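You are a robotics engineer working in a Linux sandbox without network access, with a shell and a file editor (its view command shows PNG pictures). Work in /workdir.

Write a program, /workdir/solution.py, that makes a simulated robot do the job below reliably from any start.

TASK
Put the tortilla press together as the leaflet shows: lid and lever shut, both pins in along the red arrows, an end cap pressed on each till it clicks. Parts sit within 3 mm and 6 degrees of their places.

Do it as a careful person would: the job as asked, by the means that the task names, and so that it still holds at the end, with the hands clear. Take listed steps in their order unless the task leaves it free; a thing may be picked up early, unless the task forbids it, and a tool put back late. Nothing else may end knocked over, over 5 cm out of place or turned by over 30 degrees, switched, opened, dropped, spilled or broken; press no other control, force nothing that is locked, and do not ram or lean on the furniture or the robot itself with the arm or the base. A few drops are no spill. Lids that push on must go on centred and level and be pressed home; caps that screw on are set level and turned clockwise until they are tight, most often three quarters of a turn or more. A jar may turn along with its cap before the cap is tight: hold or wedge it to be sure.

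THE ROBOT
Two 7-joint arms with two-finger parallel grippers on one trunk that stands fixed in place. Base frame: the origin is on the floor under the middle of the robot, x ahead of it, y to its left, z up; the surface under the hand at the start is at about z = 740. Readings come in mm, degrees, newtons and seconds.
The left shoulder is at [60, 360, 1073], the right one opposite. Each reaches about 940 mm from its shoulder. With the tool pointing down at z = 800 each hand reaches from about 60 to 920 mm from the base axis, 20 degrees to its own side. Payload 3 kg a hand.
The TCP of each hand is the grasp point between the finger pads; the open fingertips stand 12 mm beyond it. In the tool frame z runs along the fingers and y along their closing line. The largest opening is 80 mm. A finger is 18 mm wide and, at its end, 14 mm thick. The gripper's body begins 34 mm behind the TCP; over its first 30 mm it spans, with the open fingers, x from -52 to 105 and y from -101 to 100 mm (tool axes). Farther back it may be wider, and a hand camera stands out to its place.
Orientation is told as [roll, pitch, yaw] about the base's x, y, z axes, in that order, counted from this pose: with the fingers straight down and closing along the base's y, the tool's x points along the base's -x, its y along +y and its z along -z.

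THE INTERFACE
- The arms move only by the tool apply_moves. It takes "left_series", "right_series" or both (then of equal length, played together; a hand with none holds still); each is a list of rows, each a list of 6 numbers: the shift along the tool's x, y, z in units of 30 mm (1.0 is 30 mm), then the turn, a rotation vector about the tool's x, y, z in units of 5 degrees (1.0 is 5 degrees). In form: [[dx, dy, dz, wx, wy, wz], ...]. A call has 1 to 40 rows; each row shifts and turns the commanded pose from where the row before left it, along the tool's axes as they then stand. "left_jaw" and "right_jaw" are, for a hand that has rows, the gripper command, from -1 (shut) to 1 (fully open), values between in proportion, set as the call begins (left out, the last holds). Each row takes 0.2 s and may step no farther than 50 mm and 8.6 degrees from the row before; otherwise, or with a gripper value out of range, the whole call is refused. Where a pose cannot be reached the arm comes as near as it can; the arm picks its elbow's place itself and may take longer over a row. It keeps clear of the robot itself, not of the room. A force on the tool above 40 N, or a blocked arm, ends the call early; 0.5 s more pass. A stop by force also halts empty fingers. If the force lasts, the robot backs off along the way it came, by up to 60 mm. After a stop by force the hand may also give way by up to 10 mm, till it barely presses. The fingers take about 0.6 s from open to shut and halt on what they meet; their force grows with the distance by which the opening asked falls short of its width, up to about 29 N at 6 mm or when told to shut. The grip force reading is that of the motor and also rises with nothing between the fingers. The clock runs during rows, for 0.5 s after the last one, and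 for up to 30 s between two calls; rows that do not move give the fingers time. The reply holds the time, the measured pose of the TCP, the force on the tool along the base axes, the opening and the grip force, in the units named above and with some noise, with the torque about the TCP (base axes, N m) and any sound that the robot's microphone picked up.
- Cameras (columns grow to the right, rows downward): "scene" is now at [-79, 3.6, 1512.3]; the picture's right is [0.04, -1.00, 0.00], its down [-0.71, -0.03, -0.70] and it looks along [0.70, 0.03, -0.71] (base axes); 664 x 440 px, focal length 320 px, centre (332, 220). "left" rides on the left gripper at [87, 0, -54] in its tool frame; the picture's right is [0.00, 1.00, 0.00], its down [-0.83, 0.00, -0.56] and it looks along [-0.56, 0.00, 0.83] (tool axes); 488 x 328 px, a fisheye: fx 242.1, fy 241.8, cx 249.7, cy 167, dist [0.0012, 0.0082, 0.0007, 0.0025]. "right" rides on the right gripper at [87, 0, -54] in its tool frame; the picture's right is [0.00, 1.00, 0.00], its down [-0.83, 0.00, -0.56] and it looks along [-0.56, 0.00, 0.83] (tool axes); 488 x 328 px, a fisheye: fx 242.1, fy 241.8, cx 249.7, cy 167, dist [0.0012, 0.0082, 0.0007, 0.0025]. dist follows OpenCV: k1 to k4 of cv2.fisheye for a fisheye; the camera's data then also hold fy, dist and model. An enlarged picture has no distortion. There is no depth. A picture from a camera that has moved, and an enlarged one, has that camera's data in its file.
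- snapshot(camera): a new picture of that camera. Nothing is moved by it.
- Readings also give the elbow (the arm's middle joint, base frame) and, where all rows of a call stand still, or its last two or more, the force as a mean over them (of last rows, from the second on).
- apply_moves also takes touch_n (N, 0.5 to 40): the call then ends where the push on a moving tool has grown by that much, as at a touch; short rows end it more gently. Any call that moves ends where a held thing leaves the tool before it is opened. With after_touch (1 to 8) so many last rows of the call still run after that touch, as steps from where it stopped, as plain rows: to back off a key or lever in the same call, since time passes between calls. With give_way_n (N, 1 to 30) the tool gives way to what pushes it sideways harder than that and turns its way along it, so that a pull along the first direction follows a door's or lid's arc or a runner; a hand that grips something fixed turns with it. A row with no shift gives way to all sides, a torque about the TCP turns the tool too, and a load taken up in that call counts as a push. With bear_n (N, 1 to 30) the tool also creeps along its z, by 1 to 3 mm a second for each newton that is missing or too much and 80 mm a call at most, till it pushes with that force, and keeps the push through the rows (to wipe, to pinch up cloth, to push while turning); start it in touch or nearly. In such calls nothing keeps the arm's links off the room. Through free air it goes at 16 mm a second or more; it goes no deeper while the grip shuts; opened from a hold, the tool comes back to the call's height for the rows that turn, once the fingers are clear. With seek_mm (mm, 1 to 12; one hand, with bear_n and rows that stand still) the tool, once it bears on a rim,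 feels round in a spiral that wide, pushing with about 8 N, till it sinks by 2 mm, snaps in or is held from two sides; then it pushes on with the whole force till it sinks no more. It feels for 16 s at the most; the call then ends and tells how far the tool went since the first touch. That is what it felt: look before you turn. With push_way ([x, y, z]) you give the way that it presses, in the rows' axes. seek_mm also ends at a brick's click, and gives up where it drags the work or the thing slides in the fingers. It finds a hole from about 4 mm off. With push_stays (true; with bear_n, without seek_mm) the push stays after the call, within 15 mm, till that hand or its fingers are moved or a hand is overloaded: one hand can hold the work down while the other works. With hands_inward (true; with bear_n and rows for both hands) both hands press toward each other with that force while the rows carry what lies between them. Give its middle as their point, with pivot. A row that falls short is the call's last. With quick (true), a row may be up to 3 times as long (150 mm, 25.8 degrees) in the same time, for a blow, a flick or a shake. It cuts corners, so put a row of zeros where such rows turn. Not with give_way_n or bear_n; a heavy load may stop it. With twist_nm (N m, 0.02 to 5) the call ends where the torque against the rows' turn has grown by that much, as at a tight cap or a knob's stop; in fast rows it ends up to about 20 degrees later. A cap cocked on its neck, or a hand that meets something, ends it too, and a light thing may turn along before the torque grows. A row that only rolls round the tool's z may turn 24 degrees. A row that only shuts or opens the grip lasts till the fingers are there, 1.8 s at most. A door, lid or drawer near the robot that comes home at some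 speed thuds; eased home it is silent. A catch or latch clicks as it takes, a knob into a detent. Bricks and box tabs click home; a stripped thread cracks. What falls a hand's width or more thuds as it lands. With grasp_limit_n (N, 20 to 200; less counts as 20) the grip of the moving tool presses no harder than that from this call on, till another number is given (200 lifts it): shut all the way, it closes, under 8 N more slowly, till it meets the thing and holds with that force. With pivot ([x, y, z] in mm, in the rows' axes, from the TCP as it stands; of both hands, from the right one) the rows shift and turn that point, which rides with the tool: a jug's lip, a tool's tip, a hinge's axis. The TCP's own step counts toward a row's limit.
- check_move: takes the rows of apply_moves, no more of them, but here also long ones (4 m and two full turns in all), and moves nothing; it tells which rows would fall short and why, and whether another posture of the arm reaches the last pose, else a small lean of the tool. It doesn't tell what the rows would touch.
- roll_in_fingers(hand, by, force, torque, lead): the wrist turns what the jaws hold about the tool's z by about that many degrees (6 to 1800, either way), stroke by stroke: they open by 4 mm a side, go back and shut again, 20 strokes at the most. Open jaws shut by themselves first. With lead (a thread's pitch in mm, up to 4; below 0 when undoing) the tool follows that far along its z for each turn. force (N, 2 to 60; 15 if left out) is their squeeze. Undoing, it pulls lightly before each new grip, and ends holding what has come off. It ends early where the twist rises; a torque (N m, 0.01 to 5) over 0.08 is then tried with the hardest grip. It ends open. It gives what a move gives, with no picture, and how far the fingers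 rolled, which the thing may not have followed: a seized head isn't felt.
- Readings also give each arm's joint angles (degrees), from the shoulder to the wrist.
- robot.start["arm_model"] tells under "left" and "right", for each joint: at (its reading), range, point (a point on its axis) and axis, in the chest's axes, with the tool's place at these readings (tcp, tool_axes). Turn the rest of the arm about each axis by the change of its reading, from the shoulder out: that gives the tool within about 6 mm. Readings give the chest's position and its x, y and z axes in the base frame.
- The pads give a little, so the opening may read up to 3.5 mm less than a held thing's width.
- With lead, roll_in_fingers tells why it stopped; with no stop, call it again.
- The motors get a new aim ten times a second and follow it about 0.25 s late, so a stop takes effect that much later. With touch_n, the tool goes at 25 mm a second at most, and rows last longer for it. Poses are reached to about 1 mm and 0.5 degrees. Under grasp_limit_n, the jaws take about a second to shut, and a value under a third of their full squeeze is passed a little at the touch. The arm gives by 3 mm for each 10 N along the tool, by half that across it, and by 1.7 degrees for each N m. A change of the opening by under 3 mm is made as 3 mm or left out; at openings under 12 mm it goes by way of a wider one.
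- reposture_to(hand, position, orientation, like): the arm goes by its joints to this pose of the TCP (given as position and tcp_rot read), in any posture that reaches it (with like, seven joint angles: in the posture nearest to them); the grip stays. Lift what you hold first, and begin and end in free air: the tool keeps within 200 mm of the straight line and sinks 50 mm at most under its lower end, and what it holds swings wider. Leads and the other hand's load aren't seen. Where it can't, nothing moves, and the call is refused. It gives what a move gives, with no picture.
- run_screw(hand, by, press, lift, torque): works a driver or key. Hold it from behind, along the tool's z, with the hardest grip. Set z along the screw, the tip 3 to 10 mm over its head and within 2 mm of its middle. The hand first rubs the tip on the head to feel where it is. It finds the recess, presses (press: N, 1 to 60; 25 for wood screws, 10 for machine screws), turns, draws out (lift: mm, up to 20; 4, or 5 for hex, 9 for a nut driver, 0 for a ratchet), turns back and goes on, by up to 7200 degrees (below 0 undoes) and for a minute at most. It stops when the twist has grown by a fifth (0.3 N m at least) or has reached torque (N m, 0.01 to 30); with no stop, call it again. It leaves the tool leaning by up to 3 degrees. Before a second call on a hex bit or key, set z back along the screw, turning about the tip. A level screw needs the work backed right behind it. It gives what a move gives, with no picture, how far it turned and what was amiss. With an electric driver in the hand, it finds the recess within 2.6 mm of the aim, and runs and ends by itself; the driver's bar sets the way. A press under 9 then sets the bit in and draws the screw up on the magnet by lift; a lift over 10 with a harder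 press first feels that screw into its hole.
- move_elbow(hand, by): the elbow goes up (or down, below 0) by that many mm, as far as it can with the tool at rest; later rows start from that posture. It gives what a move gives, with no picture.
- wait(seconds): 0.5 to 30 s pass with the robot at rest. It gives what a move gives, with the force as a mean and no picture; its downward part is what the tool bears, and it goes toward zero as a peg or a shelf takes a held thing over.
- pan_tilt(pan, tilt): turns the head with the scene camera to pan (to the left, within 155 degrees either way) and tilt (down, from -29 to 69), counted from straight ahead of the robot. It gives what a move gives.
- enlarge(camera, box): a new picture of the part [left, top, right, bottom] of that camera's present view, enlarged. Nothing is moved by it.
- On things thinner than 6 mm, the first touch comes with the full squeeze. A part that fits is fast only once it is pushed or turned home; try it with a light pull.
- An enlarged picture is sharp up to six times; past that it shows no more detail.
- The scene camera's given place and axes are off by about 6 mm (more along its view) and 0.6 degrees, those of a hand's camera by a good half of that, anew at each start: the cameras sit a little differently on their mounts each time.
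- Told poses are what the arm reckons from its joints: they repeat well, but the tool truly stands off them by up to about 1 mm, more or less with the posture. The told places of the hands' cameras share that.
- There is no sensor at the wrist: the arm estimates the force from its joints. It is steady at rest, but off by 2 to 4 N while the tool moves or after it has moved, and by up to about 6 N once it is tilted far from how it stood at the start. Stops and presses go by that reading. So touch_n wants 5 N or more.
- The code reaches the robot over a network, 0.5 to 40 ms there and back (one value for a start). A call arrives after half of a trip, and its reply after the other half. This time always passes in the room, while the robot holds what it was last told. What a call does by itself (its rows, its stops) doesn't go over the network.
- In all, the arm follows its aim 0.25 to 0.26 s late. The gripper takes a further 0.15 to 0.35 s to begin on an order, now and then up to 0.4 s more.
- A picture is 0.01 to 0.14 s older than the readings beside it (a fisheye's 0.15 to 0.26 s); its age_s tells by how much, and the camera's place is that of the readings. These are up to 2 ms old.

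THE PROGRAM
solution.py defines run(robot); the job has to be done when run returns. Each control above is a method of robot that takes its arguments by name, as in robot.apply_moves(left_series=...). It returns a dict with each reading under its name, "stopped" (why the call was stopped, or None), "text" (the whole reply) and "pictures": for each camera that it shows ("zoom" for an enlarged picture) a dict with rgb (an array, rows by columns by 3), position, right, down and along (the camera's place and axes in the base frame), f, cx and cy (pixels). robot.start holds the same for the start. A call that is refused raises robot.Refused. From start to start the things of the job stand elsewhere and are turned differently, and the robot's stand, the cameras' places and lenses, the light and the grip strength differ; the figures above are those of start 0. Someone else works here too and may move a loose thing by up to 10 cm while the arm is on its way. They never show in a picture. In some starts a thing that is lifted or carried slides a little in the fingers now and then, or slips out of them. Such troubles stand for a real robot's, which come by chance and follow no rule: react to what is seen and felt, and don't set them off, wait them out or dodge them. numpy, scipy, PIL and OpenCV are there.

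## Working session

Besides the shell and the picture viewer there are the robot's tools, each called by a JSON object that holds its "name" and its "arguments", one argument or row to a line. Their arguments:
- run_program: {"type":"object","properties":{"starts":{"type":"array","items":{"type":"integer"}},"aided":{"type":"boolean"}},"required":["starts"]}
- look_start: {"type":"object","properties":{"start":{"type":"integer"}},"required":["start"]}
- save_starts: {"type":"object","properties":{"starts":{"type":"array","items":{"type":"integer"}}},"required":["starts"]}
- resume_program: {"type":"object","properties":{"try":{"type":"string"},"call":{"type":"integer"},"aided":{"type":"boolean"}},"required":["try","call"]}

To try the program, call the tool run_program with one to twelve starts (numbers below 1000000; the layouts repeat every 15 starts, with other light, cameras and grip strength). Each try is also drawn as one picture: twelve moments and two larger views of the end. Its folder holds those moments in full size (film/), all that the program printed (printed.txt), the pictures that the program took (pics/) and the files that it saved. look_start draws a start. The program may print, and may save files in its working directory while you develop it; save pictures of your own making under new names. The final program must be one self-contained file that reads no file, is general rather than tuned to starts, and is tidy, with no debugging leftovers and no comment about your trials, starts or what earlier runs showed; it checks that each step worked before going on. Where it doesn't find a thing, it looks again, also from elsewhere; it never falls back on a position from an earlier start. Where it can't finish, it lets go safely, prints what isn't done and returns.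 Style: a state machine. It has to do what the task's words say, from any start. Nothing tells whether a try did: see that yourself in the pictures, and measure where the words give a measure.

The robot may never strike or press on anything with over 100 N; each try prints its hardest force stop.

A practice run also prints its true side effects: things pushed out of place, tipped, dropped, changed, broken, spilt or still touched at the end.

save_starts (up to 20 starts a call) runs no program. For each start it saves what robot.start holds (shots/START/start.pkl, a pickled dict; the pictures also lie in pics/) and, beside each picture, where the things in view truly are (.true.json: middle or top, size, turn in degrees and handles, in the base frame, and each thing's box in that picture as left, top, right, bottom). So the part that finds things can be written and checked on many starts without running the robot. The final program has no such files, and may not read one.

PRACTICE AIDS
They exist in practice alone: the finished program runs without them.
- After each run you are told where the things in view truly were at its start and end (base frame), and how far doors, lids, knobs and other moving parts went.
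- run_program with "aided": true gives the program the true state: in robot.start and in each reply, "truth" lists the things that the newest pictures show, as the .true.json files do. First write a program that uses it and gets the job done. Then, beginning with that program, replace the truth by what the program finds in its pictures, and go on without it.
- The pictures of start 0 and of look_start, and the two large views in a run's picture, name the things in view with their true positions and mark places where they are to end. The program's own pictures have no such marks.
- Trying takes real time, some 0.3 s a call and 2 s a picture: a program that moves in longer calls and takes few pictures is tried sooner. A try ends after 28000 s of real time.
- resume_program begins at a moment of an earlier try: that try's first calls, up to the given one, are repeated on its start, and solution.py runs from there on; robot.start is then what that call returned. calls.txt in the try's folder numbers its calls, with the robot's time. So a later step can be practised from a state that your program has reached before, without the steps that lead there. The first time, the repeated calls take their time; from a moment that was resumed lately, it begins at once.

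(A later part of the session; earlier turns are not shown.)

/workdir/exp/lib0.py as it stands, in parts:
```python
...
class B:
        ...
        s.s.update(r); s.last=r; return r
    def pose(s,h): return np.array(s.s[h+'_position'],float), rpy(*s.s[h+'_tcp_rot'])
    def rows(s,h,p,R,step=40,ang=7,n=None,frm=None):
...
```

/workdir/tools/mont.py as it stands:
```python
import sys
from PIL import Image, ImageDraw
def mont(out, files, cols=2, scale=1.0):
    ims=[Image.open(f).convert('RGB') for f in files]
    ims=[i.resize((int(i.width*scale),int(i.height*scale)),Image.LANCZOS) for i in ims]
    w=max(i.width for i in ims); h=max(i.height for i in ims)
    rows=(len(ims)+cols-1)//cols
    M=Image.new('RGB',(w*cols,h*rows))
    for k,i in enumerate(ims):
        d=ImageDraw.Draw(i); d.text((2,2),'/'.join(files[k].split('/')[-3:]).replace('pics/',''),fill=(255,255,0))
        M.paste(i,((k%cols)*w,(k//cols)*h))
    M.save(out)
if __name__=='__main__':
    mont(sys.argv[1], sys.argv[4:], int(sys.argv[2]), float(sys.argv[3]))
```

View /workdir/v/a.png

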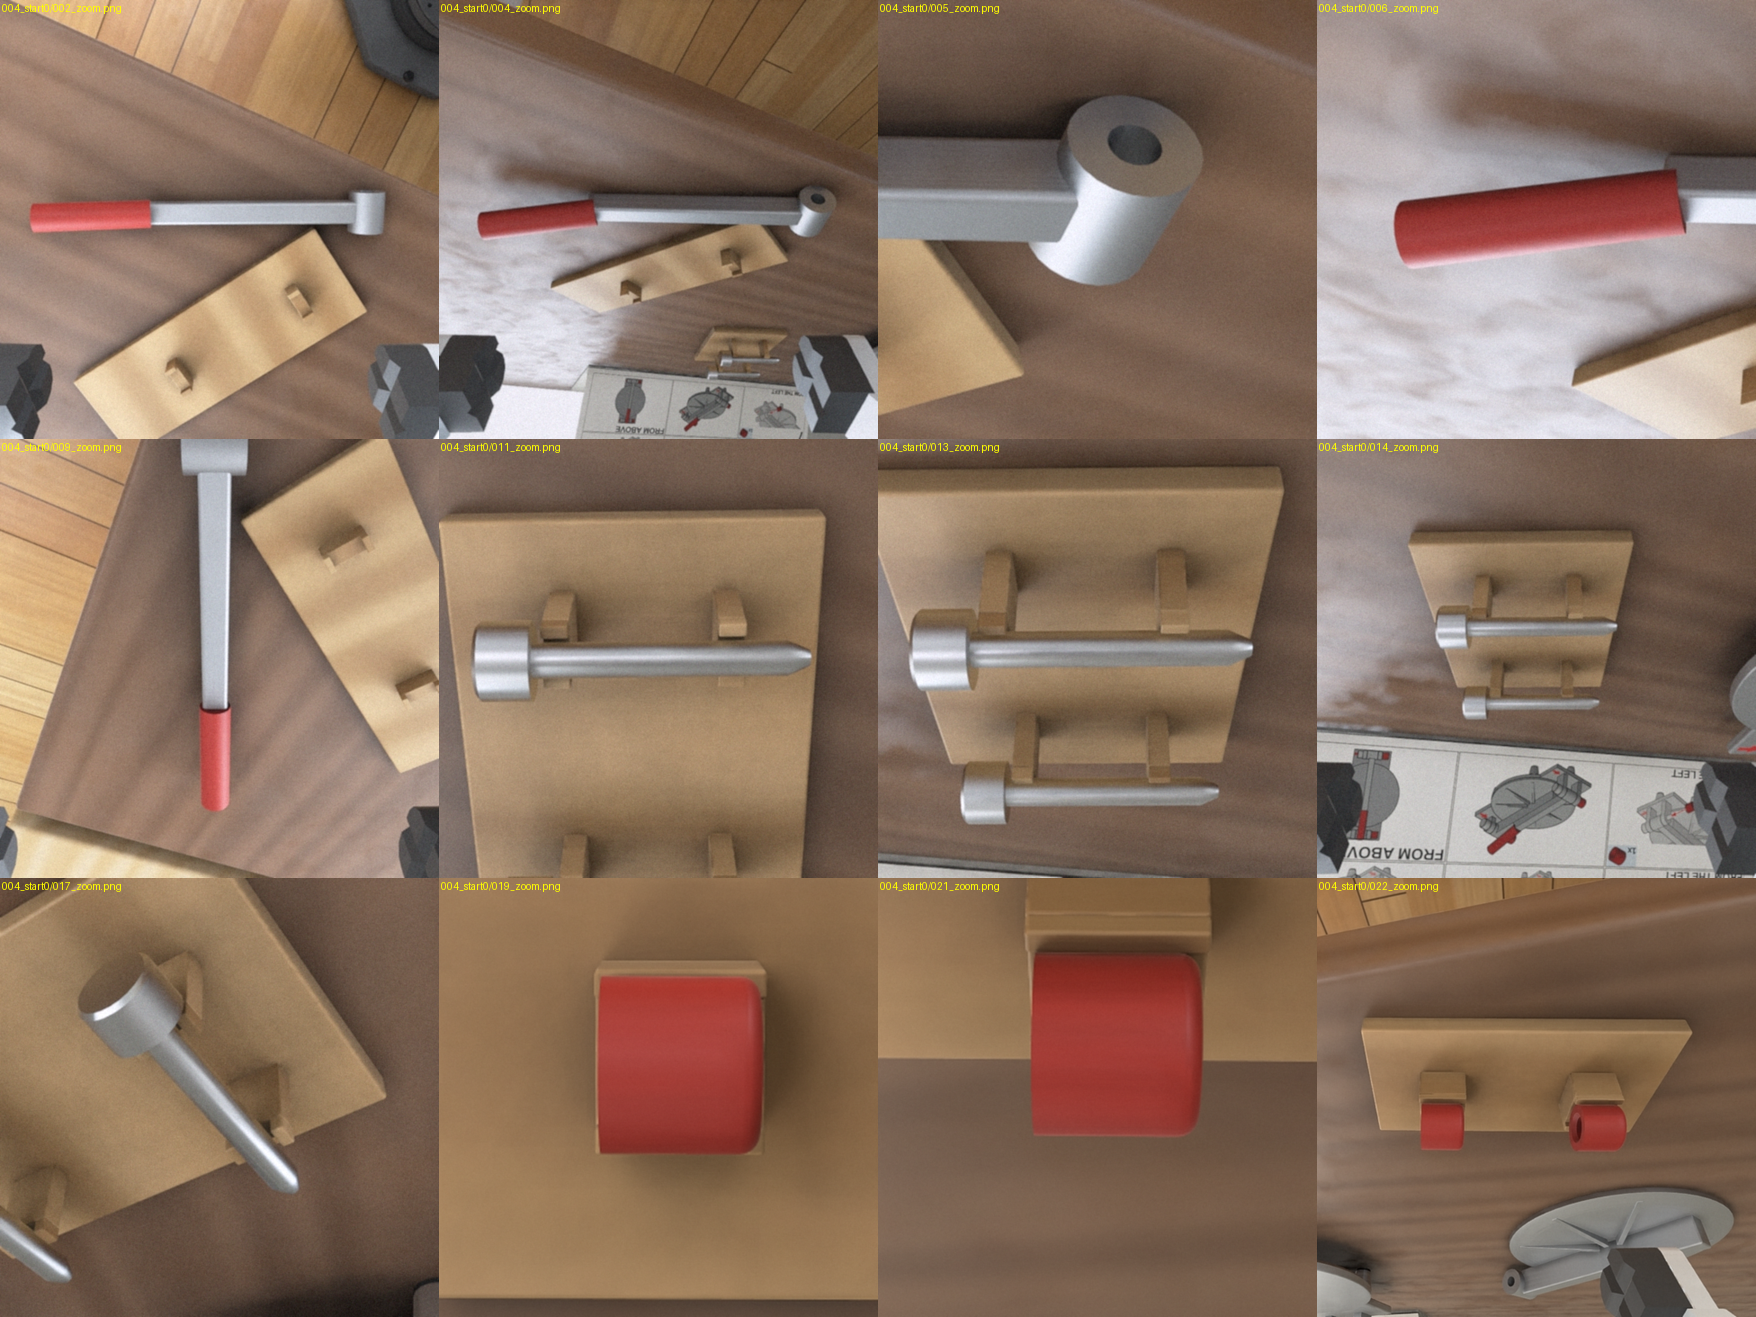

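View /workdir/v/b.png

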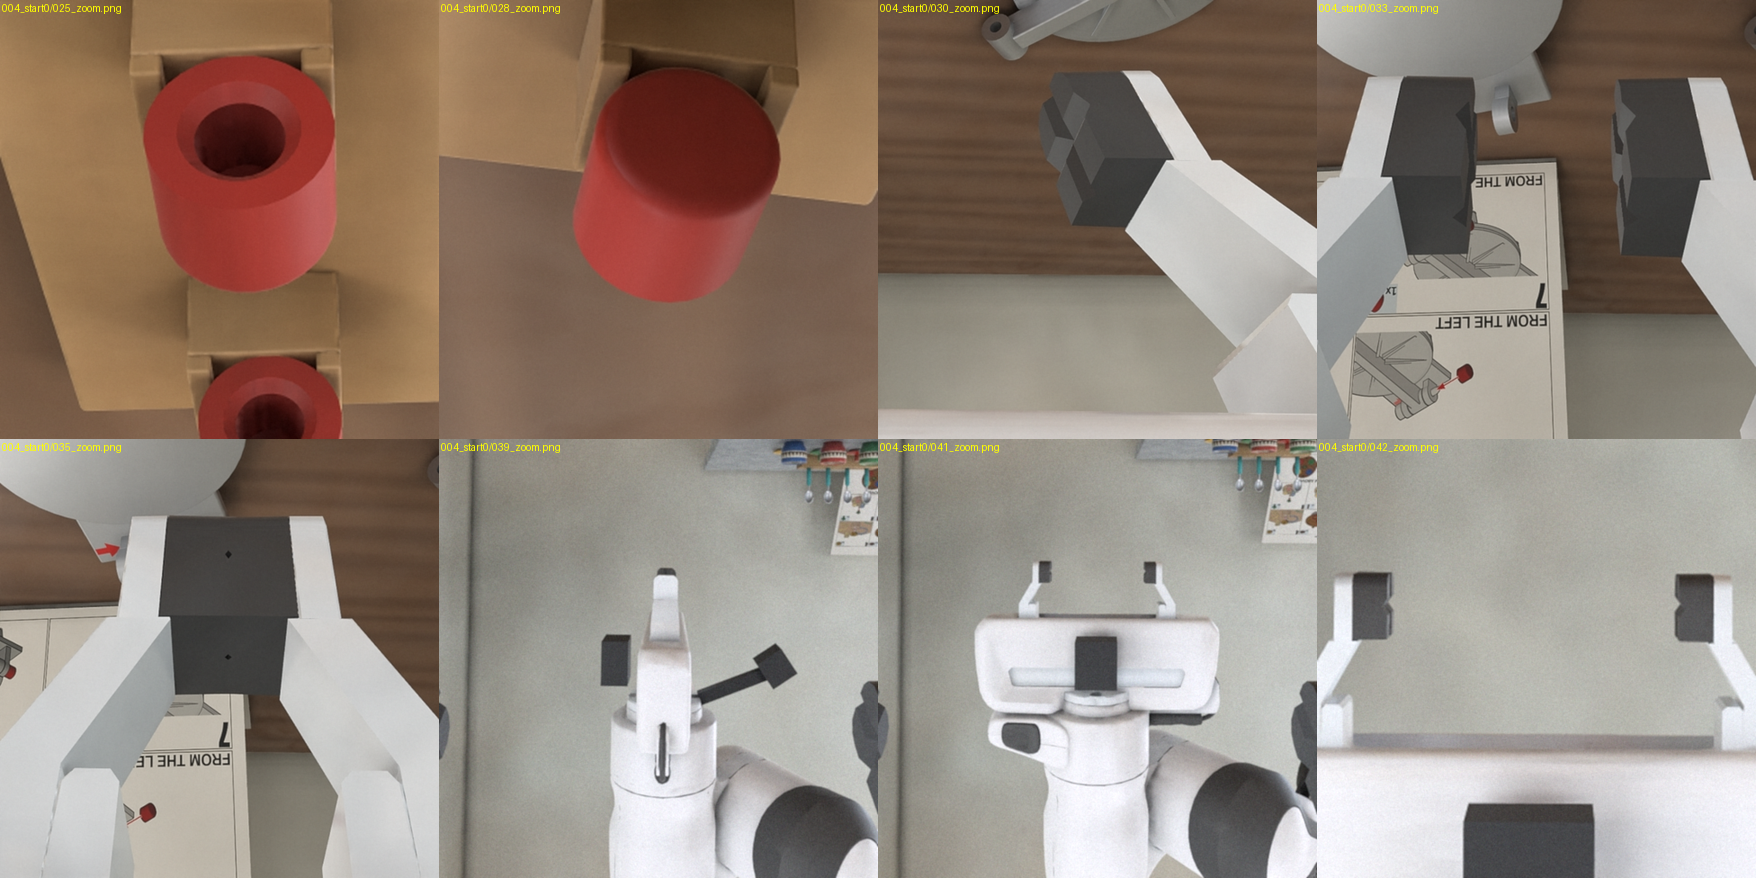

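```bash
cd /workdir
mkdir -p src; cat > src/10_geom.py <<'EOF'
# ---------------------------------------------------------------- geometry

EX, EY, EZ = np.eye(3)
DOWN = np.diag([-1.0, 1.0, -1.0])       # tool axes with the fingers straight down


def unit(v):
    v = np.asarray(v, float)
    return v / np.maximum(np.linalg.norm(v, axis=-1, keepdims=True), 1e-12)


def norm(v):
    return float(np.linalg.norm(v))


def wrap(angle):
    return (angle + 180.0) % 360.0 - 180.0


def turn(vector):
    """Rotation matrix of a rotation vector in degrees."""
    return cv2.Rodrigues(np.radians(np.asarray(vector, float)))[0]


def turn_vector(R):
    return np.degrees(Rotation.from_matrix(R).as_rotvec())


def rx(angle):
    return turn(EX * angle)


def ry(angle):
    return turn(EY * angle)


def rz(angle):
    return turn(EZ * angle)


def angle_between(a, b):
    return math.degrees(math.acos(np.clip(unit(a) @ unit(b), -1, 1)))


def heading(v):
    return math.degrees(math.atan2(v[1], v[0]))


class Pose:
    """A rigid transform; `a @ b` chains two, `a(points)` maps points."""

    def __init__(self, p=(0, 0, 0), R=None):
        self.p = np.array(p, float)
        self.R = np.eye(3) if R is None else np.array(R, float)

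    def __matmul__(self, other):
        return Pose(self.R @ other.p + self.p, self.R @ other.R)

    def __call__(self, points):
        return np.asarray(points, float) @ self.R.T + self.p

    def __repr__(self):
        angles = Rotation.from_matrix(self.R).as_euler("xyz", degrees=True)
        return "(%.1f, %.1f, %.1f | %.1f, %.1f, %.1f)" % (*self.p, *angles)

    @property
    def inv(self):
        return Pose(-self.R.T @ self.p, self.R.T)

    @property
    def yaw(self):
        return heading(self.R[:, 1]) - 90.0

    def shifted(self, by):
        return Pose(self.p + by, self.R)

    def nudged(self, step):
        """Shifted by step[:3] (mm) and turned about its origin by step[3:] (degrees), in the outer axes."""
        return Pose(self.p + step[:3], turn(step[3:]) @ self.R)

    def gap(self, other):
        """Distance (mm) and angle (degrees) to another pose."""
        return norm(other.p - self.p), norm(turn_vector(self.R.T @ other.R))

    def toward(self, other, part):
        return Pose(self.p + part * (other.p - self.p), self.R @ turn(part * turn_vector(self.R.T @ other.R)))


def frame_along(z, x_hint=EX):
    """Axes with the given z, and x as near to the hint as can be."""
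    z = unit(z)
    if abs(z @ unit(x_hint)) > 0.99:
        x_hint = EY if abs(z[1]) < 0.7 else EZ
    y = unit(np.cross(z, x_hint))
    return np.column_stack([np.cross(y, z), y, z])
EOF
cat > src/00_head.py <<'EOF'
import itertools
import math

import cv2
import numpy as np
from scipy.spatial.transform import Rotation

EOF
cat > exp/shapes0.py <<'EOF'
def along(a,b,n):
    t=(np.arange(n)+0.5)/n
    return a+t[:,None]*(b-a), np.tile(unit(b-a),(n,1))
class Box:
    def __init__(s,lo,hi,pose=None,n=None):
        s.lo=np.array(lo,float); s.hi=np.array(hi,float); s.pose=pose or Pose(); s.n=n or (8,8,8)
        A=np.vstack([np.eye(3),-np.eye(3)])@s.pose.R.T
        s.A=A; s.b=np.r_[s.hi,-s.lo]+A@s.pose.p
    def edges(s,eye):
        e=s.pose.inv(eye); out=[]
        for k in range(3):
            i,j=(k+1)%3,(k+2)%3
            for si in (0,1):
                for sj in (0,1):
                    a=s.lo.copy(); a[i]=(s.lo,s.hi)[si][i]; a[j]=(s.lo,s.hi)[sj][j]; b=a.copy(); b[k]=s.hi[k]
                    f=[(e[i]-a[i])*(2*si-1)>0,(e[j]-a[j])*(2*sj-1)>0]
                    P,T=along(s.pose(a),s.pose(b),s.n[k])
                    out.append((P,T,np.full(len(P),[0,1,.3][int(f[0])+int(f[1])])))
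        return out
def circle(c,ax,r,n):
    F=frame_along(ax); t=(np.arange(n)+.5)*2*np.pi/n
    N=np.c_[np.cos(t),np.sin(t),0*t]@F.T
    return c+r*N,np.cross(ax,N),N
class Rod:
    def __init__(s,a,b,r,r2=None,n=(32,8),ends=(1,1)):
        s.a=np.array(a,float); s.e=np.array(b,float); s.r=r; s.r2=r if r2 is None else r2; s.n=n; s.ends=ends
        s.ax=unit(s.e-s.a); s.L=norm(s.e-s.a); s.k=(s.r-s.r2)/s.L
        _,_,N=circle(s.a,s.ax,1,24); A=N+s.k*s.ax*np.cos(np.pi/24)
        s.A=np.vstack([A,s.ax,-s.ax]); s.b=np.r_[A@s.a+s.r*np.cos(np.pi/24),s.ax@s.e,-s.ax@s.a]
    def edges(s,eye):
        out=[]
        for c,r,sg,on in ((s.a,s.r,-1,s.ends[0]),(s.e,s.r2,1,s.ends[1])):
            P,T,N=circle(c,s.ax,r,s.n[0])
            f=(((eye-P)*(N+s.k*s.ax)).sum(1)>0).astype(int)+int((eye-c)@s.ax*sg>0)
            out.append((P,T,np.array([0,1,.3])[f]*on))
        d=eye-s.a; h=d@s.ax; rad=d-h*s.ax; u=unit(rad); v=np.cross(s.ax,u)
        c=(s.r-s.k*h)/max(norm(rad),1e-6); cc=np.clip(c,-1,1)
        for sg in (-1,1):
            N=cc*u+sg*np.sqrt(1-cc*cc)*v
            P,T=along(s.a+s.r*N,s.e+s.r2*N,s.n[1]); out.append((P,T,np.full(len(P),float(abs(c)<1))))
        return out
class Ring:
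    A=None
    def __init__(s,c,ax,r,n=16): s.c=np.array(c,float); s.ax=unit(ax); s.r=r; s.n=n
    def edges(s,eye):
        P,T,N=circle(s.c,s.ax,s.r,s.n); return [(P,T,np.full(s.n,float(unit(eye-s.c)@s.ax>.2)))]
class Line:
    A=None
    def __init__(s,a,b,n=8,w=1.): s.a=np.array(a,float); s.e=np.array(b,float); s.n=n; s.w=w
    def edges(s,eye):
        P,T=along(s.a,s.e,s.n); return [(P,T,np.full(s.n,s.w))]
def samples(model,eye):
    e=[x for s in model for x in s.edges(eye)]
    return [np.concatenate([x[i] for x in e]) for i in range(3)]
def hidden(model,P,eye,eps=0.25):
    h=np.zeros(len(P),bool); D=eye-P
    for s in model:
        if s.A is None: continue
        num=(s.b-eps)-P@s.A.T; den=D@s.A.T
        t=num/np.where(abs(den)<1e-9,1e-9,den)
        lo=np.where(den<0,t,0).max(1); hi=np.where(den>=0,t,1).min(1)
        h|=np.maximum(lo,0)<hi
    return h
class View:
    def __init__(s,z):
        s.z=z; s.rgb=z['rgb']; s.f=z['f']; s.c=np.array([z['cx'],z['cy']])
        R=np.c_[z['right'],z['down'],z['along']]; U,_,V=np.linalg.svd(R); s.pose=Pose(z['position'],U@V)
        s.img=cv2.GaussianBlur(np.log(s.rgb.astype(np.float32)+25),(0,0),1.0)
    def proj(s,Pc): return s.c+s.f*Pc[:,:2]/Pc[:,2:]-0.5
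    def peaks(s,uv,n,reach,K=3):
        o=np.arange(-reach-1,reach+2); t=np.c_[-n[:,1],n[:,0]]; pr=0
        for k in (-2,0,2):
            q=(uv[:,None]+o[None,:,None]*n[:,None]+k*t[:,None]).astype(np.float32)
            pr=pr+cv2.remap(s.img,q[...,0],q[...,1],cv2.INTER_LINEAR,borderMode=cv2.BORDER_REPLICATE)/3
        g=np.linalg.norm(pr[:,2:]-pr[:,:-2],axis=2)/2
        m=g[:,1:-1]; pk=(m>g[:,:-2])&(m>=g[:,2:]); sub=0.5*(g[:,:-2]-g[:,2:])/np.minimum(g[:,:-2]-2*m+g[:,2:],-1e-9)
        st=np.where(pk,m,0); i=np.argsort(-st,1)[:,:K]; r=np.arange(len(uv))[:,None]
        return o[2:-2][i]+np.clip(sub[r,i],-.5,.5), st[r,i]
def dimfit(par,free,scene,obs,reaches=(20,12,8,5,4,3),prior={}):
    """scene(par,view,name)->(model, camera-from-model pose)"""
    par=dict(par); p0=dict(par)
    def uvs(par):
        out=[]
        for v,name in obs:
            m,T=scene(par,v,name); eye=T.inv.p; P,Tn,w=samples(m,eye); out.append((v.proj(T(P)),m,T,P,Tn,w))
        return out
    for reach in reaches:
        cur=uvs(par); M=[]
        for (v,name),(uv,m,T,P,Tn,w) in zip(obs,cur):
            t=v.proj(T(P+.2*Tn))-uv; n=unit(np.c_[t[:,1],-t[:,0]])
            ok=(w>0)&~hidden(m,P,T.inv.p)&(uv>4).all(1)&(uv<np.array(v.rgb.shape[1::-1])-5).all(1)
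            d,st=v.peaks(uv[ok],n[ok],reach); M.append((ok,n[ok],d,st,w[ok]))
        J=[]
        for k in free:
            q=dict(par); q[k]+=0.01; J.append(np.concatenate([((a[0]-b[0])[m[0]]*m[1]).sum(1)/.01 for a,b,m in zip(uvs(q),cur,M)]))
        J=np.array(J).T; d,st,w=[np.concatenate([m[i] for m in M]) for i in (2,3,4)]
        x=np.zeros(len(free)); Lm=np.array([1/prior.get(k,10.)**2 for k in free])*4; off=np.array([par[k]-p0[k] for k in free])
        for sig in (reach/2,reach/2.5,reach/3,reach/3):
            r=d-(J@x)[:,None]; q=st**2/(st**2+.04**2)*np.exp(-.5*(r/sig)**2); q/=q.sum(1,keepdims=True)+.1
            W=w*q.sum(1); y=(q*d).sum(1)/np.maximum(q.sum(1),1e-9)
            x=np.linalg.solve(J.T@(W[:,None]*J)+np.diag(Lm),J.T@(W*y)-Lm*off)
        for k,dx in zip(free,x): par[k]+=dx
    print('rms',np.sqrt((W*(y-J@x)**2).sum()/W.sum()),'support',W.sum()/w.sum())
    return par
def draw(par,scene,obs,out,cols=3,sc=1.3):
    ims={}
    for v,name in obs:
        im=ims.setdefault(id(v),cv2.resize(v.rgb,None,fx=sc,fy=sc,interpolation=cv2.INTER_CUBIC))
        m,T=scene(par,v,name); P,Tn,w=samples(m,T.inv.p); ok=(w>0)&~hidden(m,P,T.inv.p)
        for u,ww in zip((v.proj(T(P[ok]))+.5)*sc-.5,w[ok]):
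            cv2.circle(im,(int(u[0]*16),int(u[1]*16)),14,(0,255,0) if ww>.5 else (0,160,255),-1,cv2.LINE_AA,4)
    ims=list(ims.values())
    while len(ims)%cols: ims.append(ims[0]*0)
    cv2.imwrite(out,np.vstack([np.hstack(ims[i:i+cols]) for i in range(0,len(ims),cols)])[...,::-1])
EOF
cat > exp/fit1.py <<'EOF'
import pickle
for f in ['src/00_head.py','src/10_geom.py','exp/shapes0.py']: exec(open(f).read())
Z=pickle.load(open('runs/003_start0/e1.pkl','rb'))
V=[View(z) for z in Z]
par=dict(cx=0,cy=0,cz=0,ca=0,cb=0,cc=0,bx=773,by=83,ba=-74,lx=771-14.5*.656,ly=356+14.5*.755,la=-139,
 top=30,th=8,R=80,tw=42,tl=112,ttop=29.7,ei=14,eo=24,ey=98,ey2=98,er=11,ew=10,h1=45,h2=61,hr=4.5,
 lt=5,sw=7,s0=-62,st=25,ky=98,kz=15,kr=11,kw=13,khr=4.5,lR=80,z0=740)
def base(p):
    m=[Rod([0,0,p['top']-p['th']],[0,0,p['top']],p['R'],n=(120,1))]
    m+=[Box([-p['tw'],-p['tl'],p['top']-p['th']],[p['tw'],p['tl'],p['ttop']],n=(16,60,2))]
    for y,h in ((p['ey'],p['h1']),(-p['ey2'],p['h2'])):
        for a,b in ((p['ei'],p['eo']),(-p['eo'],-p['ei'])):
            m+=[Rod([a,y,h],[b,y,h],p['er'],n=(32,4)),Box([a,y-p['ew'],p['ttop']-2],[b,y+p['ew'],h],n=(0,0,8)),Ring([a,y,h],-EX,p['hr']),Ring([b,y,h],EX,p['hr'])]
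    return m
def lid(p):
    y,h=p['ky'],p['kz']
    return [Rod([0,0,0],[0,0,p['lt']],p['lR'],n=(120,1)),Box([-p['sw'],p['s0'],p['lt']-1],[p['sw'],y,p['st']],n=(4,40,5)),
      Rod([-p['kw'],y,h],[p['kw'],y,h],p['kr'],n=(32,8)),Ring([-p['kw'],y,h],-EX,p['khr']),Ring([p['kw'],y,h],EX,p['khr'])]
def scene(p,v,name):
    cam=v.pose@Pose([p['cx'],p['cy'],p['cz']],turn([p['ca'],p['cb'],p['cc']]))
    i=V.index(v); cam=cam.shifted([p.get(f'v{i}x',0),p.get(f'v{i}y',0),p.get(f'v{i}z',0)])
    if name=='base': return base(p),cam.inv@Pose([p['bx'],p['by'],p['z0']],rz(p['ba']))
    return lid(p),cam.inv@Pose([p['lx'],p['ly'],p['z0']],rz(p['la']))
obs=[(v,'base' if v.z['tag'] in('base','tall','low') else 'lid') for v in V]
pose=['cx','cy','cz','ca','cb','cc','bx','by','ba','lx','ly','la']
pr=dict(ca=.5,cb=.5,cc=.5,cx=3,cy=3,cz=3)
par=dimfit(par,pose,scene,obs,(25,18,12),pr)
print({k:round(par[k],2) for k in pose})
par=dimfit(par,[k for k in par if k!='z0'],scene,obs,(16,12,8,6),pr)
for i in range(len(V)):
    for a in 'xyz': par[f'v{i}{a}']=0; pr[f'v{i}{a}']=.3
par=dimfit(par,[k for k in par if k!='z0'],scene,obs,(6,5,4,4),pr)
print({k:round(float(v),2) for k,v in par.items()})
pickle.dump(par,open('exp/par1.pkl','wb'))
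draw(par,scene,[obs[i] for i in (1,3,4,5,7,9)],'v/a.png',3,1.3)
EOF
time python3 exp/fit1.py
```

```text
rms 2.110052864120587 support 0.8422356113049289
{'cx': np.float64(8.52), 'cy': np.float64(3.68), 'cz': np.float64(3.53), 'ca': np.float64(-0.05), 'cb': np.float64(-2.68), 'cc': np.float64(0.97), 'bx': np.float64(772.16), 'by': np.float64(82.34), 'ba': np.float64(-75.83), 'lx': np.float64(762.89), 'ly': np.float64(366.81), 'la': np.float64(-140.86)}
rms 1.1354590801514266 support 0.8270601244962407
rms 0.8298740457717559 support 0.8032585983432682
{'cx': 3.66, 'cy': 3.06, 'cz': 13.34, 'ca': 0.21, 'cb': -1.84, 'cc': 0.41, 'bx': 773.07, 'by': 82.11, 'ba': -74.72, 'lx': 762.1, 'ly': 364.93, 'la': -140.03, 'top': 25.8, 'th': 0.79, 'R': 77.22, 'tw': 44.47, 'tl': 107.89, 'ttop': 24.73, 'ei': 13.71, 'eo': 23.22, 'ey': 95.2, 'ey2': 96.71, 'er': 10.66, 'ew': 8.82, 'h1': 40.69, 'h2': 57.67, 'hr': 4.22, 'lt': 2.73, 'sw': 6.1, 's0': -59.14, 'st': 24.36, 'ky': 94.36, 'kz': 13.86, 'kr': 10.61, 'kw': 12.54, 'khr': 4.2, 'lR': 77.04, 'z0': 740.0, 'v0x': 0.36, 'v0y': 0.74, 'v0z': -0.58, 'v1x': -0.12, 'v1y': 1.23, 'v1z': -0.42, 'v2x': -0.24, 'v2y': -0.1, 'v2z': -0.05, 'v3x': -0.07, 'v3y': 0.18, 'v3z': -0.2, 'v4x': -0.08, 'v4y': -0.53, 'v4z': 0.08, 'v5x': 0.31, 'v5y': -0.76, 'v5z': 0.7, 'v6x': -0.16, 'v6y': -0.76, 'v6z': 0.45, 'v7x': 0.49, 'v7y': 0.13, 'v7z': 0.09, 'v8x': -0.42, 'v8y': 0.02, 'v8z': -0.28, 'v9x': -0.2, 'v9y': -0.02, 'v9z': -0.31, 'v10x': 0.14, 'v10y': -0.13, 'v10z': 0.24}
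real	0m16.933s
user	0m17.693s
sys	0m0.148s
```

View /workdir/v/a.png

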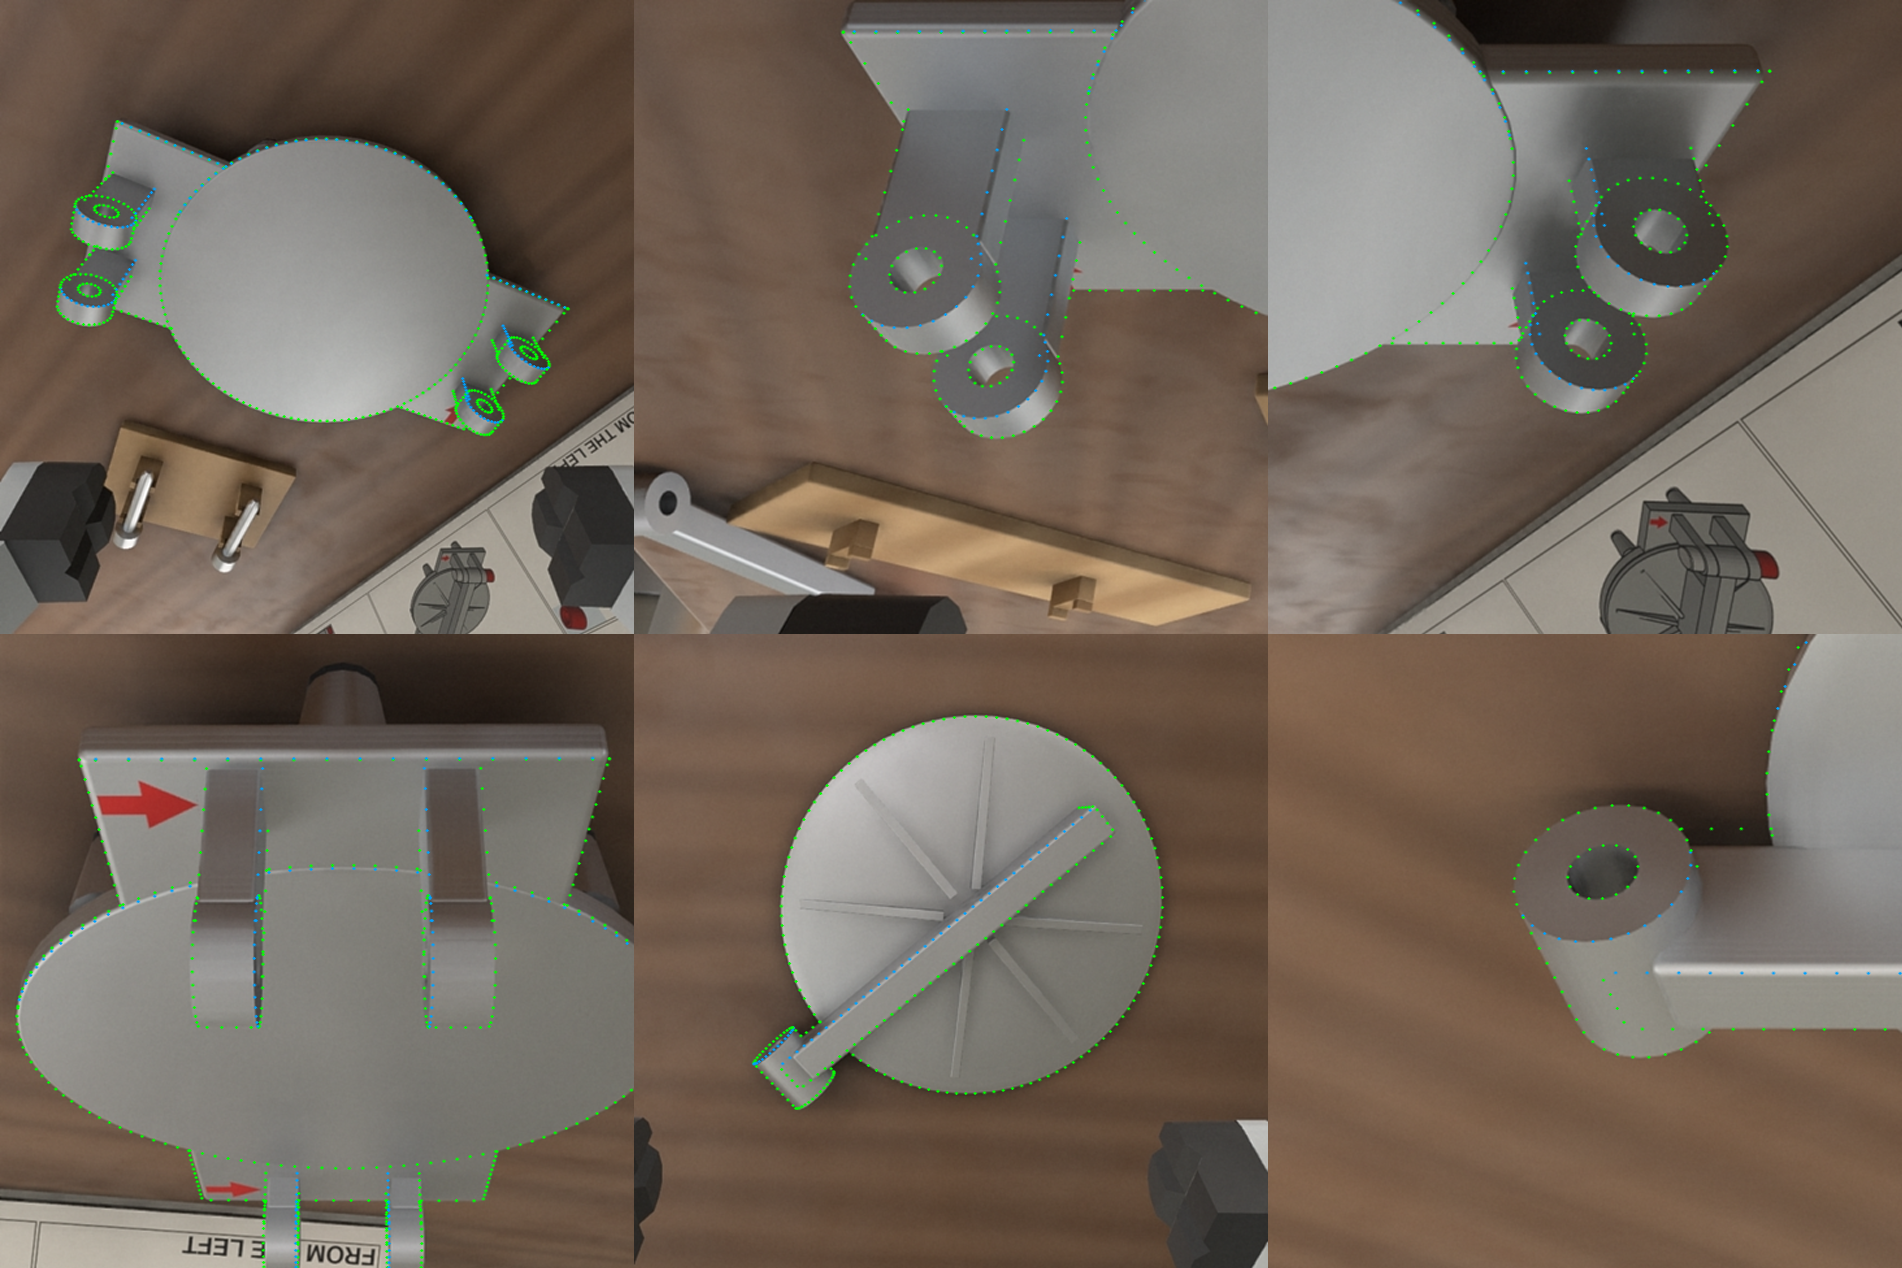

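```bash
cd /workdir; python3 - <<'EOF'
s=open('exp/fit1.py').read()
s=s.replace("top=30,th=8,R=80,tw=42,tl=112,ttop=29.7,ei=14,eo=24,ey=98,ey2=98,er=11,ew=10,h1=45,h2=61,hr=4.5,","top=28,th=7,R=80,tw=46,tl=112,ttop=27.5,ei=14,eo=24,ey=98,ey2=100,er=11,ew=9.5,h1=43.5,h2=61,hr=4.4,tb=20,tl2=112,")
s=s.replace("[-p['tw'],-p['tl'],p['top']-p['th']]","[-p['tw'],-p['tl2'],p['tb']]")
s=s.replace("lt=5,sw=7,s0=-62,st=25,ky=98,kz=15,kr=11,kw=13,khr=4.5","lt=4,sw=6.5,s0=-61.5,st=25.5,ky=98,kz=15,kr=11,kw=13,khr=4.4,sb=6")
s=s.replace("p['lt']-1],[p['sw'],y,","p['sb']],[p['sw'],y-7,")
s=s.replace("k!='z0'","k not in('R','lR')").replace("pr=dict(","pr=dict(th=.3,tb=.3,lt=.3,z0=.5,")
s=s.replace("(16,12,8,6)","(10,8,6,6)").replace("lx=771-14.5*.656,ly=356+14.5*.755,la=-139","lx=762,ly=366,la=-139.5")
s=s.replace("(1,3,4,5,7,9)","(2,3,5,8,9,10)")
open('exp/fit1.py','w').write(s)
EOF
python3 exp/fit1.py
```

```text
rms 1.7719693439034858 support 0.8697533977675195
{'cx': np.float64(7.96), 'cy': np.float64(5.35), 'cz': np.float64(3.34), 'ca': np.float64(0.29), 'cb': np.float64(-2.57), 'cc': np.float64(1.13), 'bx': np.float64(774.01), 'by': np.float64(82.66), 'ba': np.float64(-75.81), 'lx': np.float64(763.12), 'ly': np.float64(366.86), 'la': np.float64(-141.06)}
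rms 1.2206666479015456 support 0.8204978408240049
rms 0.7830808371605479 support 0.8083795049897406
{'cx': 4.53, 'cy': 3.29, 'cz': 3.61, 'ca': 0.19, 'cb': -1.82, 'cc': 0.34, 'bx': 773.98, 'by': 82.97, 'ba': -74.68, 'lx': 761.97, 'ly': 366.23, 'la': -139.93, 'top': 26.51, 'th': 6.25, 'R': 80.0, 'tw': 45.72, 'tl': 110.3, 'ttop': 25.94, 'ei': 14.16, 'eo': 24.01, 'ey': 98.19, 'ey2': 100.45, 'er': 11.04, 'ew': 9.13, 'h1': 41.77, 'h2': 59.82, 'hr': 4.37, 'tb': 19.02, 'tl2': 112.85, 'lt': 3.08, 'sw': 6.46, 's0': -61.78, 'st': 25.01, 'ky': 98.2, 'kz': 14.05, 'kr': 11.07, 'kw': 13.07, 'khr': 4.39, 'sb': 4.39, 'lR': 80.0, 'z0': 739.52, 'v0x': 0.4, 'v0y': 1.43, 'v0z': -0.2, 'v1x': -0.05, 'v1y': 1.42, 'v1z': -0.47, 'v2x': -0.19, 'v2y': -0.39, 'v2z': -0.07, 'v3x': -0.05, 'v3y': -0.06, 'v3z': -0.01, 'v4x': -0.38, 'v4y': -0.45, 'v4z': 0.16, 'v5x': 0.31, 'v5y': -0.99, 'v5z': 0.35, 'v6x': -0.05, 'v6y': -0.95, 'v6z': 0.19, 'v7x': 0.66, 'v7y': -0.22, 'v7z': 0.06, 'v8x': -0.46, 'v8y': 0.07, 'v8z': -0.2, 'v9x': -0.26, 'v9y': 0.08, 'v9z': -0.28, 'v10x': 0.06, 'v10y': 0.06, 'v10z': 0.17}
```

View /workdir/v/a.png

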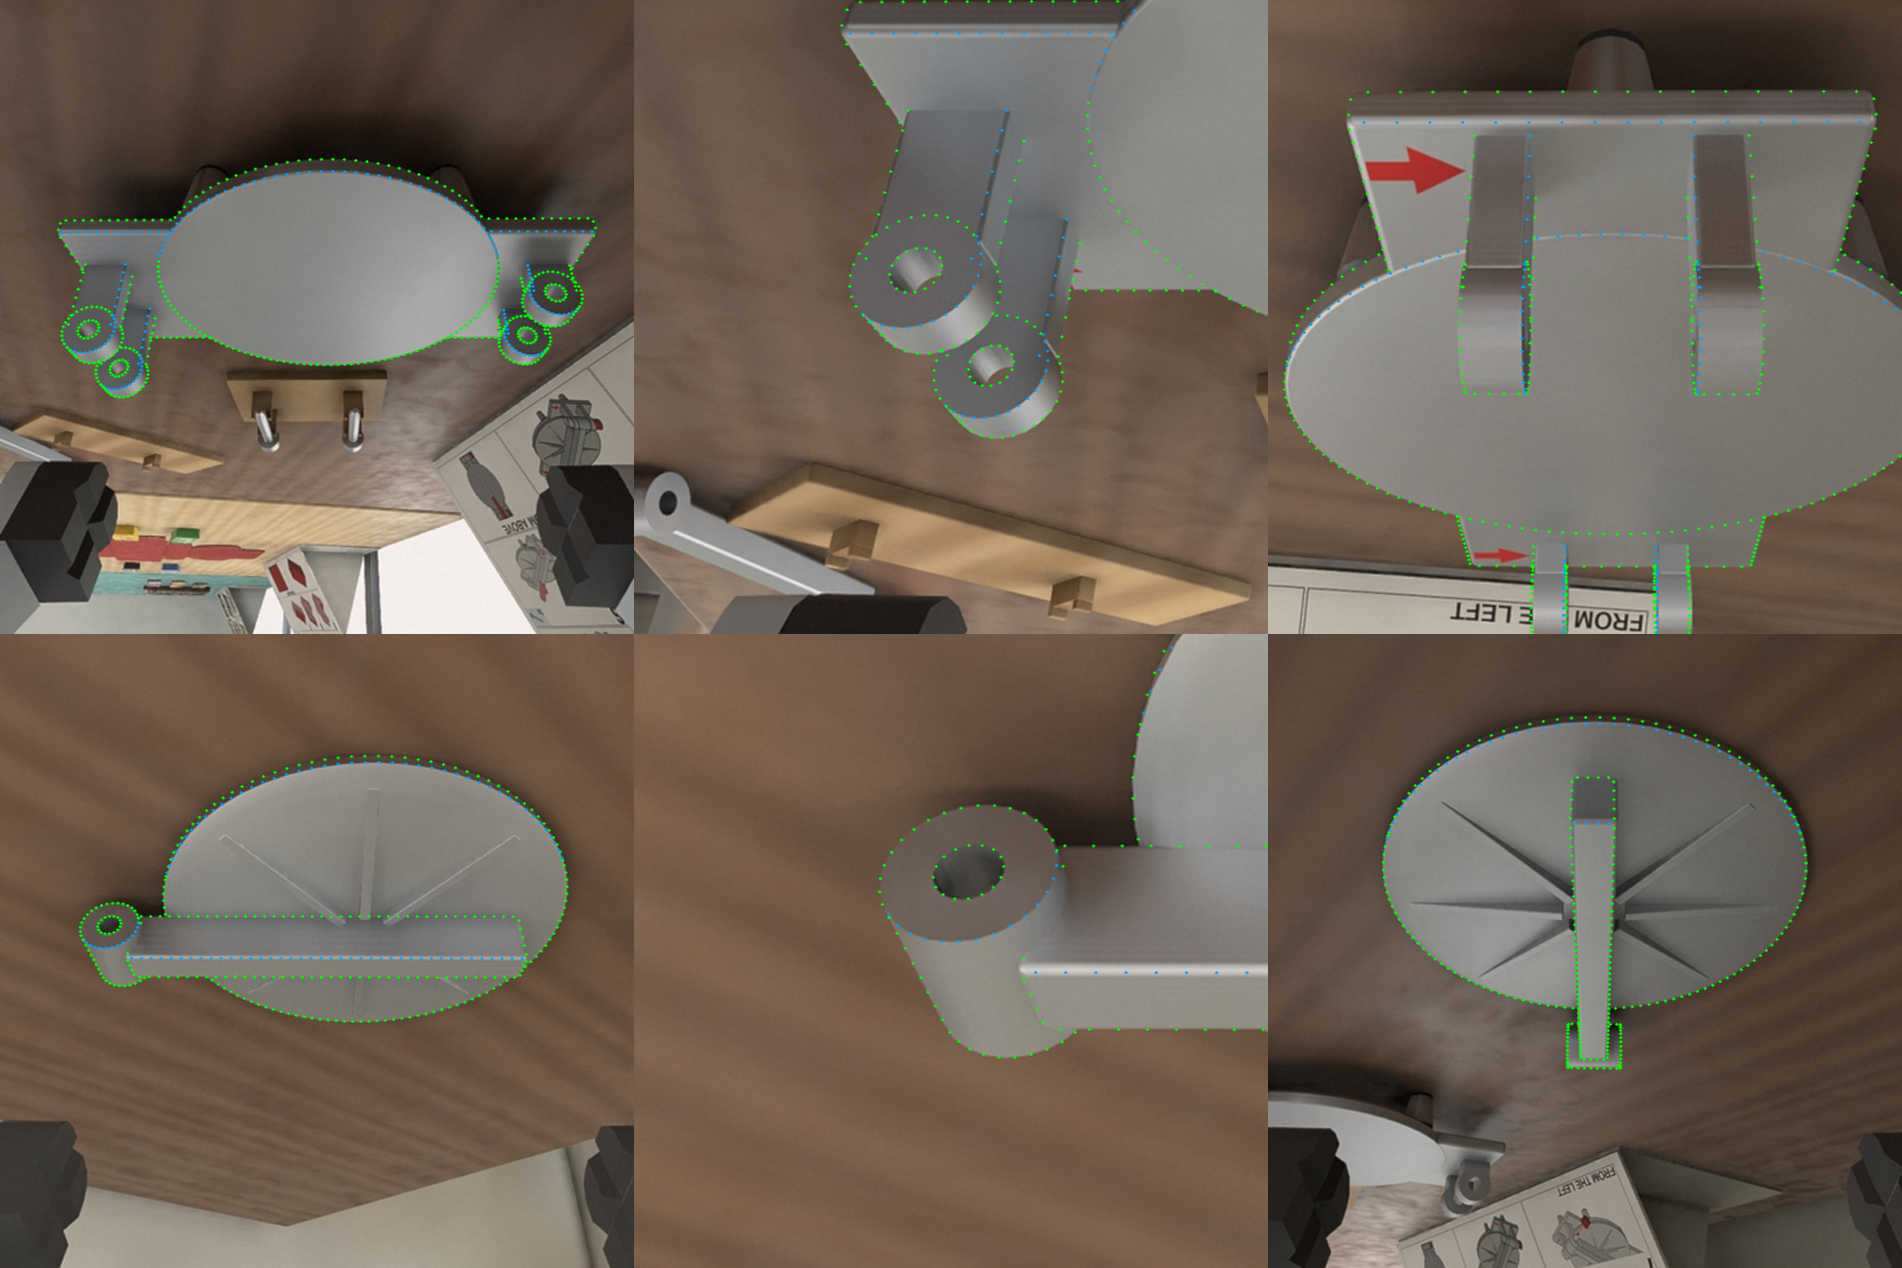

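```bash
cd /workdir
cat > exp/fit2.py <<'EOF'
import pickle
for f in ['src/00_head.py','src/10_geom.py','exp/shapes0.py']: exec(open(f).read())
Z=pickle.load(open('runs/004_start0/e2.pkl','rb'))
V=[View(z) for z in Z]
k=np.array([582,-324,0])+rz(-156)@[0,-100.5,0]
par=dict(lx=k[0],ly=k[1],lz=751,la=-156,lp=-1.6,kr=11,kw=13,hr=4.4,bw=6.5,bh=7,bz=0,be=143,h0=141,z0=1.5,h1=210,z1=16,r=8.5,
 px=781,py=-113,pz=770,pa=17,pp=0,H=13,hR=9,sr=4,sl=52,tl=60,tr=1.8,
 qx=563,qy=269,qz=769,qa=169,cR=9,cl=16,c1=6,c2=4.2,cb=1.0,cf=1.5)
def lever(p):
    return [Rod([-p['kw'],0,0],[p['kw'],0,0],p['kr'],n=(32,8)),Ring([-p['kw'],0,0],-EX,p['hr']),Ring([p['kw'],0,0],EX,p['hr']),
     Box([-p['bw'],8,p['bz']-p['bh']],[p['bw'],p['be'],p['bz']+p['bh']],n=(3,30,3)),Rod([0,p['h0'],p['z0']],[0,p['h1'],p['z1']],p['r'],n=(24,20))]
def pin(p):
    return [Rod([0,-p['H'],0],[0,0,0],p['hR'],n=(32,8)),Rod([0,0,0],[0,p['sl'],0],p['sr'],n=(0,24)),Rod([0,p['sl'],0],[0,p['tl'],0],p['sr'],p['tr'],n=(12,6),ends=(0,1))]
def cap(p):
    return [Rod([0,0,0],[0,p['cl']-p['cf'],0],p['cR'],n=(40,12),ends=(1,0)),Rod([0,p['cl']-p['cf'],0],[0,p['cl'],0],p['cR'],p['cR']-p['cb'],n=(40,0),ends=(0,1)),Ring([0,0,0],-EY,p['c1'])]
def scene(p,v,name):
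    i=V.index(v); cam=v.pose@Pose([p.get(f'v{i}x',0),p.get(f'v{i}y',0),p.get(f'v{i}z',0)])
    if name=='lever': return lever(p),cam.inv@Pose([p['lx'],p['ly'],p['lz']],rz(p['la'])@rx(p['lp']))
    if name=='pin': return pin(p),cam.inv@Pose([p['px'],p['py'],p['pz']],rz(p['pa'])@rx(p['pp']))@Pose([0,-23.5,0])
    return cap(p),cam.inv@Pose([p['qx'],p['qy'],p['qz']],rz(p['qa']+180))@Pose([0,-8,0])
obs=[(v,n) for v in V for n in('lever','pin','cap') if v.z['tag'].startswith(n) and 'rest' not in v.z['tag']]
pr={}; vs=[]
for v,n in obs:
    i=V.index(v)
    for a in 'xyz': par[f'v{i}{a}']=0; pr[f'v{i}{a}']=3 if a!='z' else .4; vs+=[f'v{i}{a}']
par=dimfit(par,vs,scene,obs,(60,40,25,18),pr)
par=dimfit(par,[k for k in par if k not in('kr','kw','hR','cR')],scene,obs,(16,12,8,6,4,4),pr)
print({k:round(float(v),2) for k,v in par.items()})
draw(par,scene,obs,'v/a.png',4,.95)
EOF
python3 exp/fit2.py
```

```text
rms 2.021368062656942 support 0.9146200470128953
rms 0.879965627823166 support 0.8269478308653853
{'lx': 538.3, 'ly': -229.99, 'lz': 752.87, 'la': -156.15, 'lp': -1.57, 'kr': 11.0, 'kw': 13.0, 'hr': 4.34, 'bw': 7.04, 'bh': 5.85, 'bz': 0.11, 'be': 144.85, 'h0': 140.46, 'z0': 2.88, 'h1': 210.73, 'z1': 15.95, 'r': 8.15, 'px': 783.68, 'py': -113.2, 'pz': 769.89, 'pa': 17.71, 'pp': 1.16, 'H': 11.88, 'hR': 9.0, 'sr': 2.85, 'sl': 58.57, 'tl': 62.98, 'tr': 0.55, 'qx': 562.76, 'qy': 268.28, 'qz': 770.42, 'qa': 168.79, 'cR': 9.0, 'cl': 15.97, 'c1': 5.87, 'c2': 4.2, 'cb': 0.79, 'cf': 1.5, 'v0x': 8.35, 'v0y': -0.15, 'v0z': 0.31, 'v1x': 3.72, 'v1y': 0.74, 'v1z': -1.24, 'v2x': 4.5, 'v2y': 0.85, 'v2z': 0.55, 'v3x': 3.58, 'v3y': 1.02, 'v3z': -0.03, 'v4x': -0.87, 'v4y': -0.32, 'v4z': 1.31, 'v5x': 2.88, 'v5y': 0.87, 'v5z': -0.63, 'v6x': 3.43, 'v6y': 1.77, 'v6z': -0.58, 'v8x': 0.57, 'v8y': 0.37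, 'v8z': -0.91, 'v9x': -2.3, 'v9y': 2.88, 'v9z': 1.36, 'v10x': -2.67, 'v10y': 5.92, 'v10z': 0.65, 'v12x': -1.61, 'v12y': 4.67, 'v12z': 1.59, 'v13x': -2.37, 'v13y': 4.52, 'v13z': 2.39}
```

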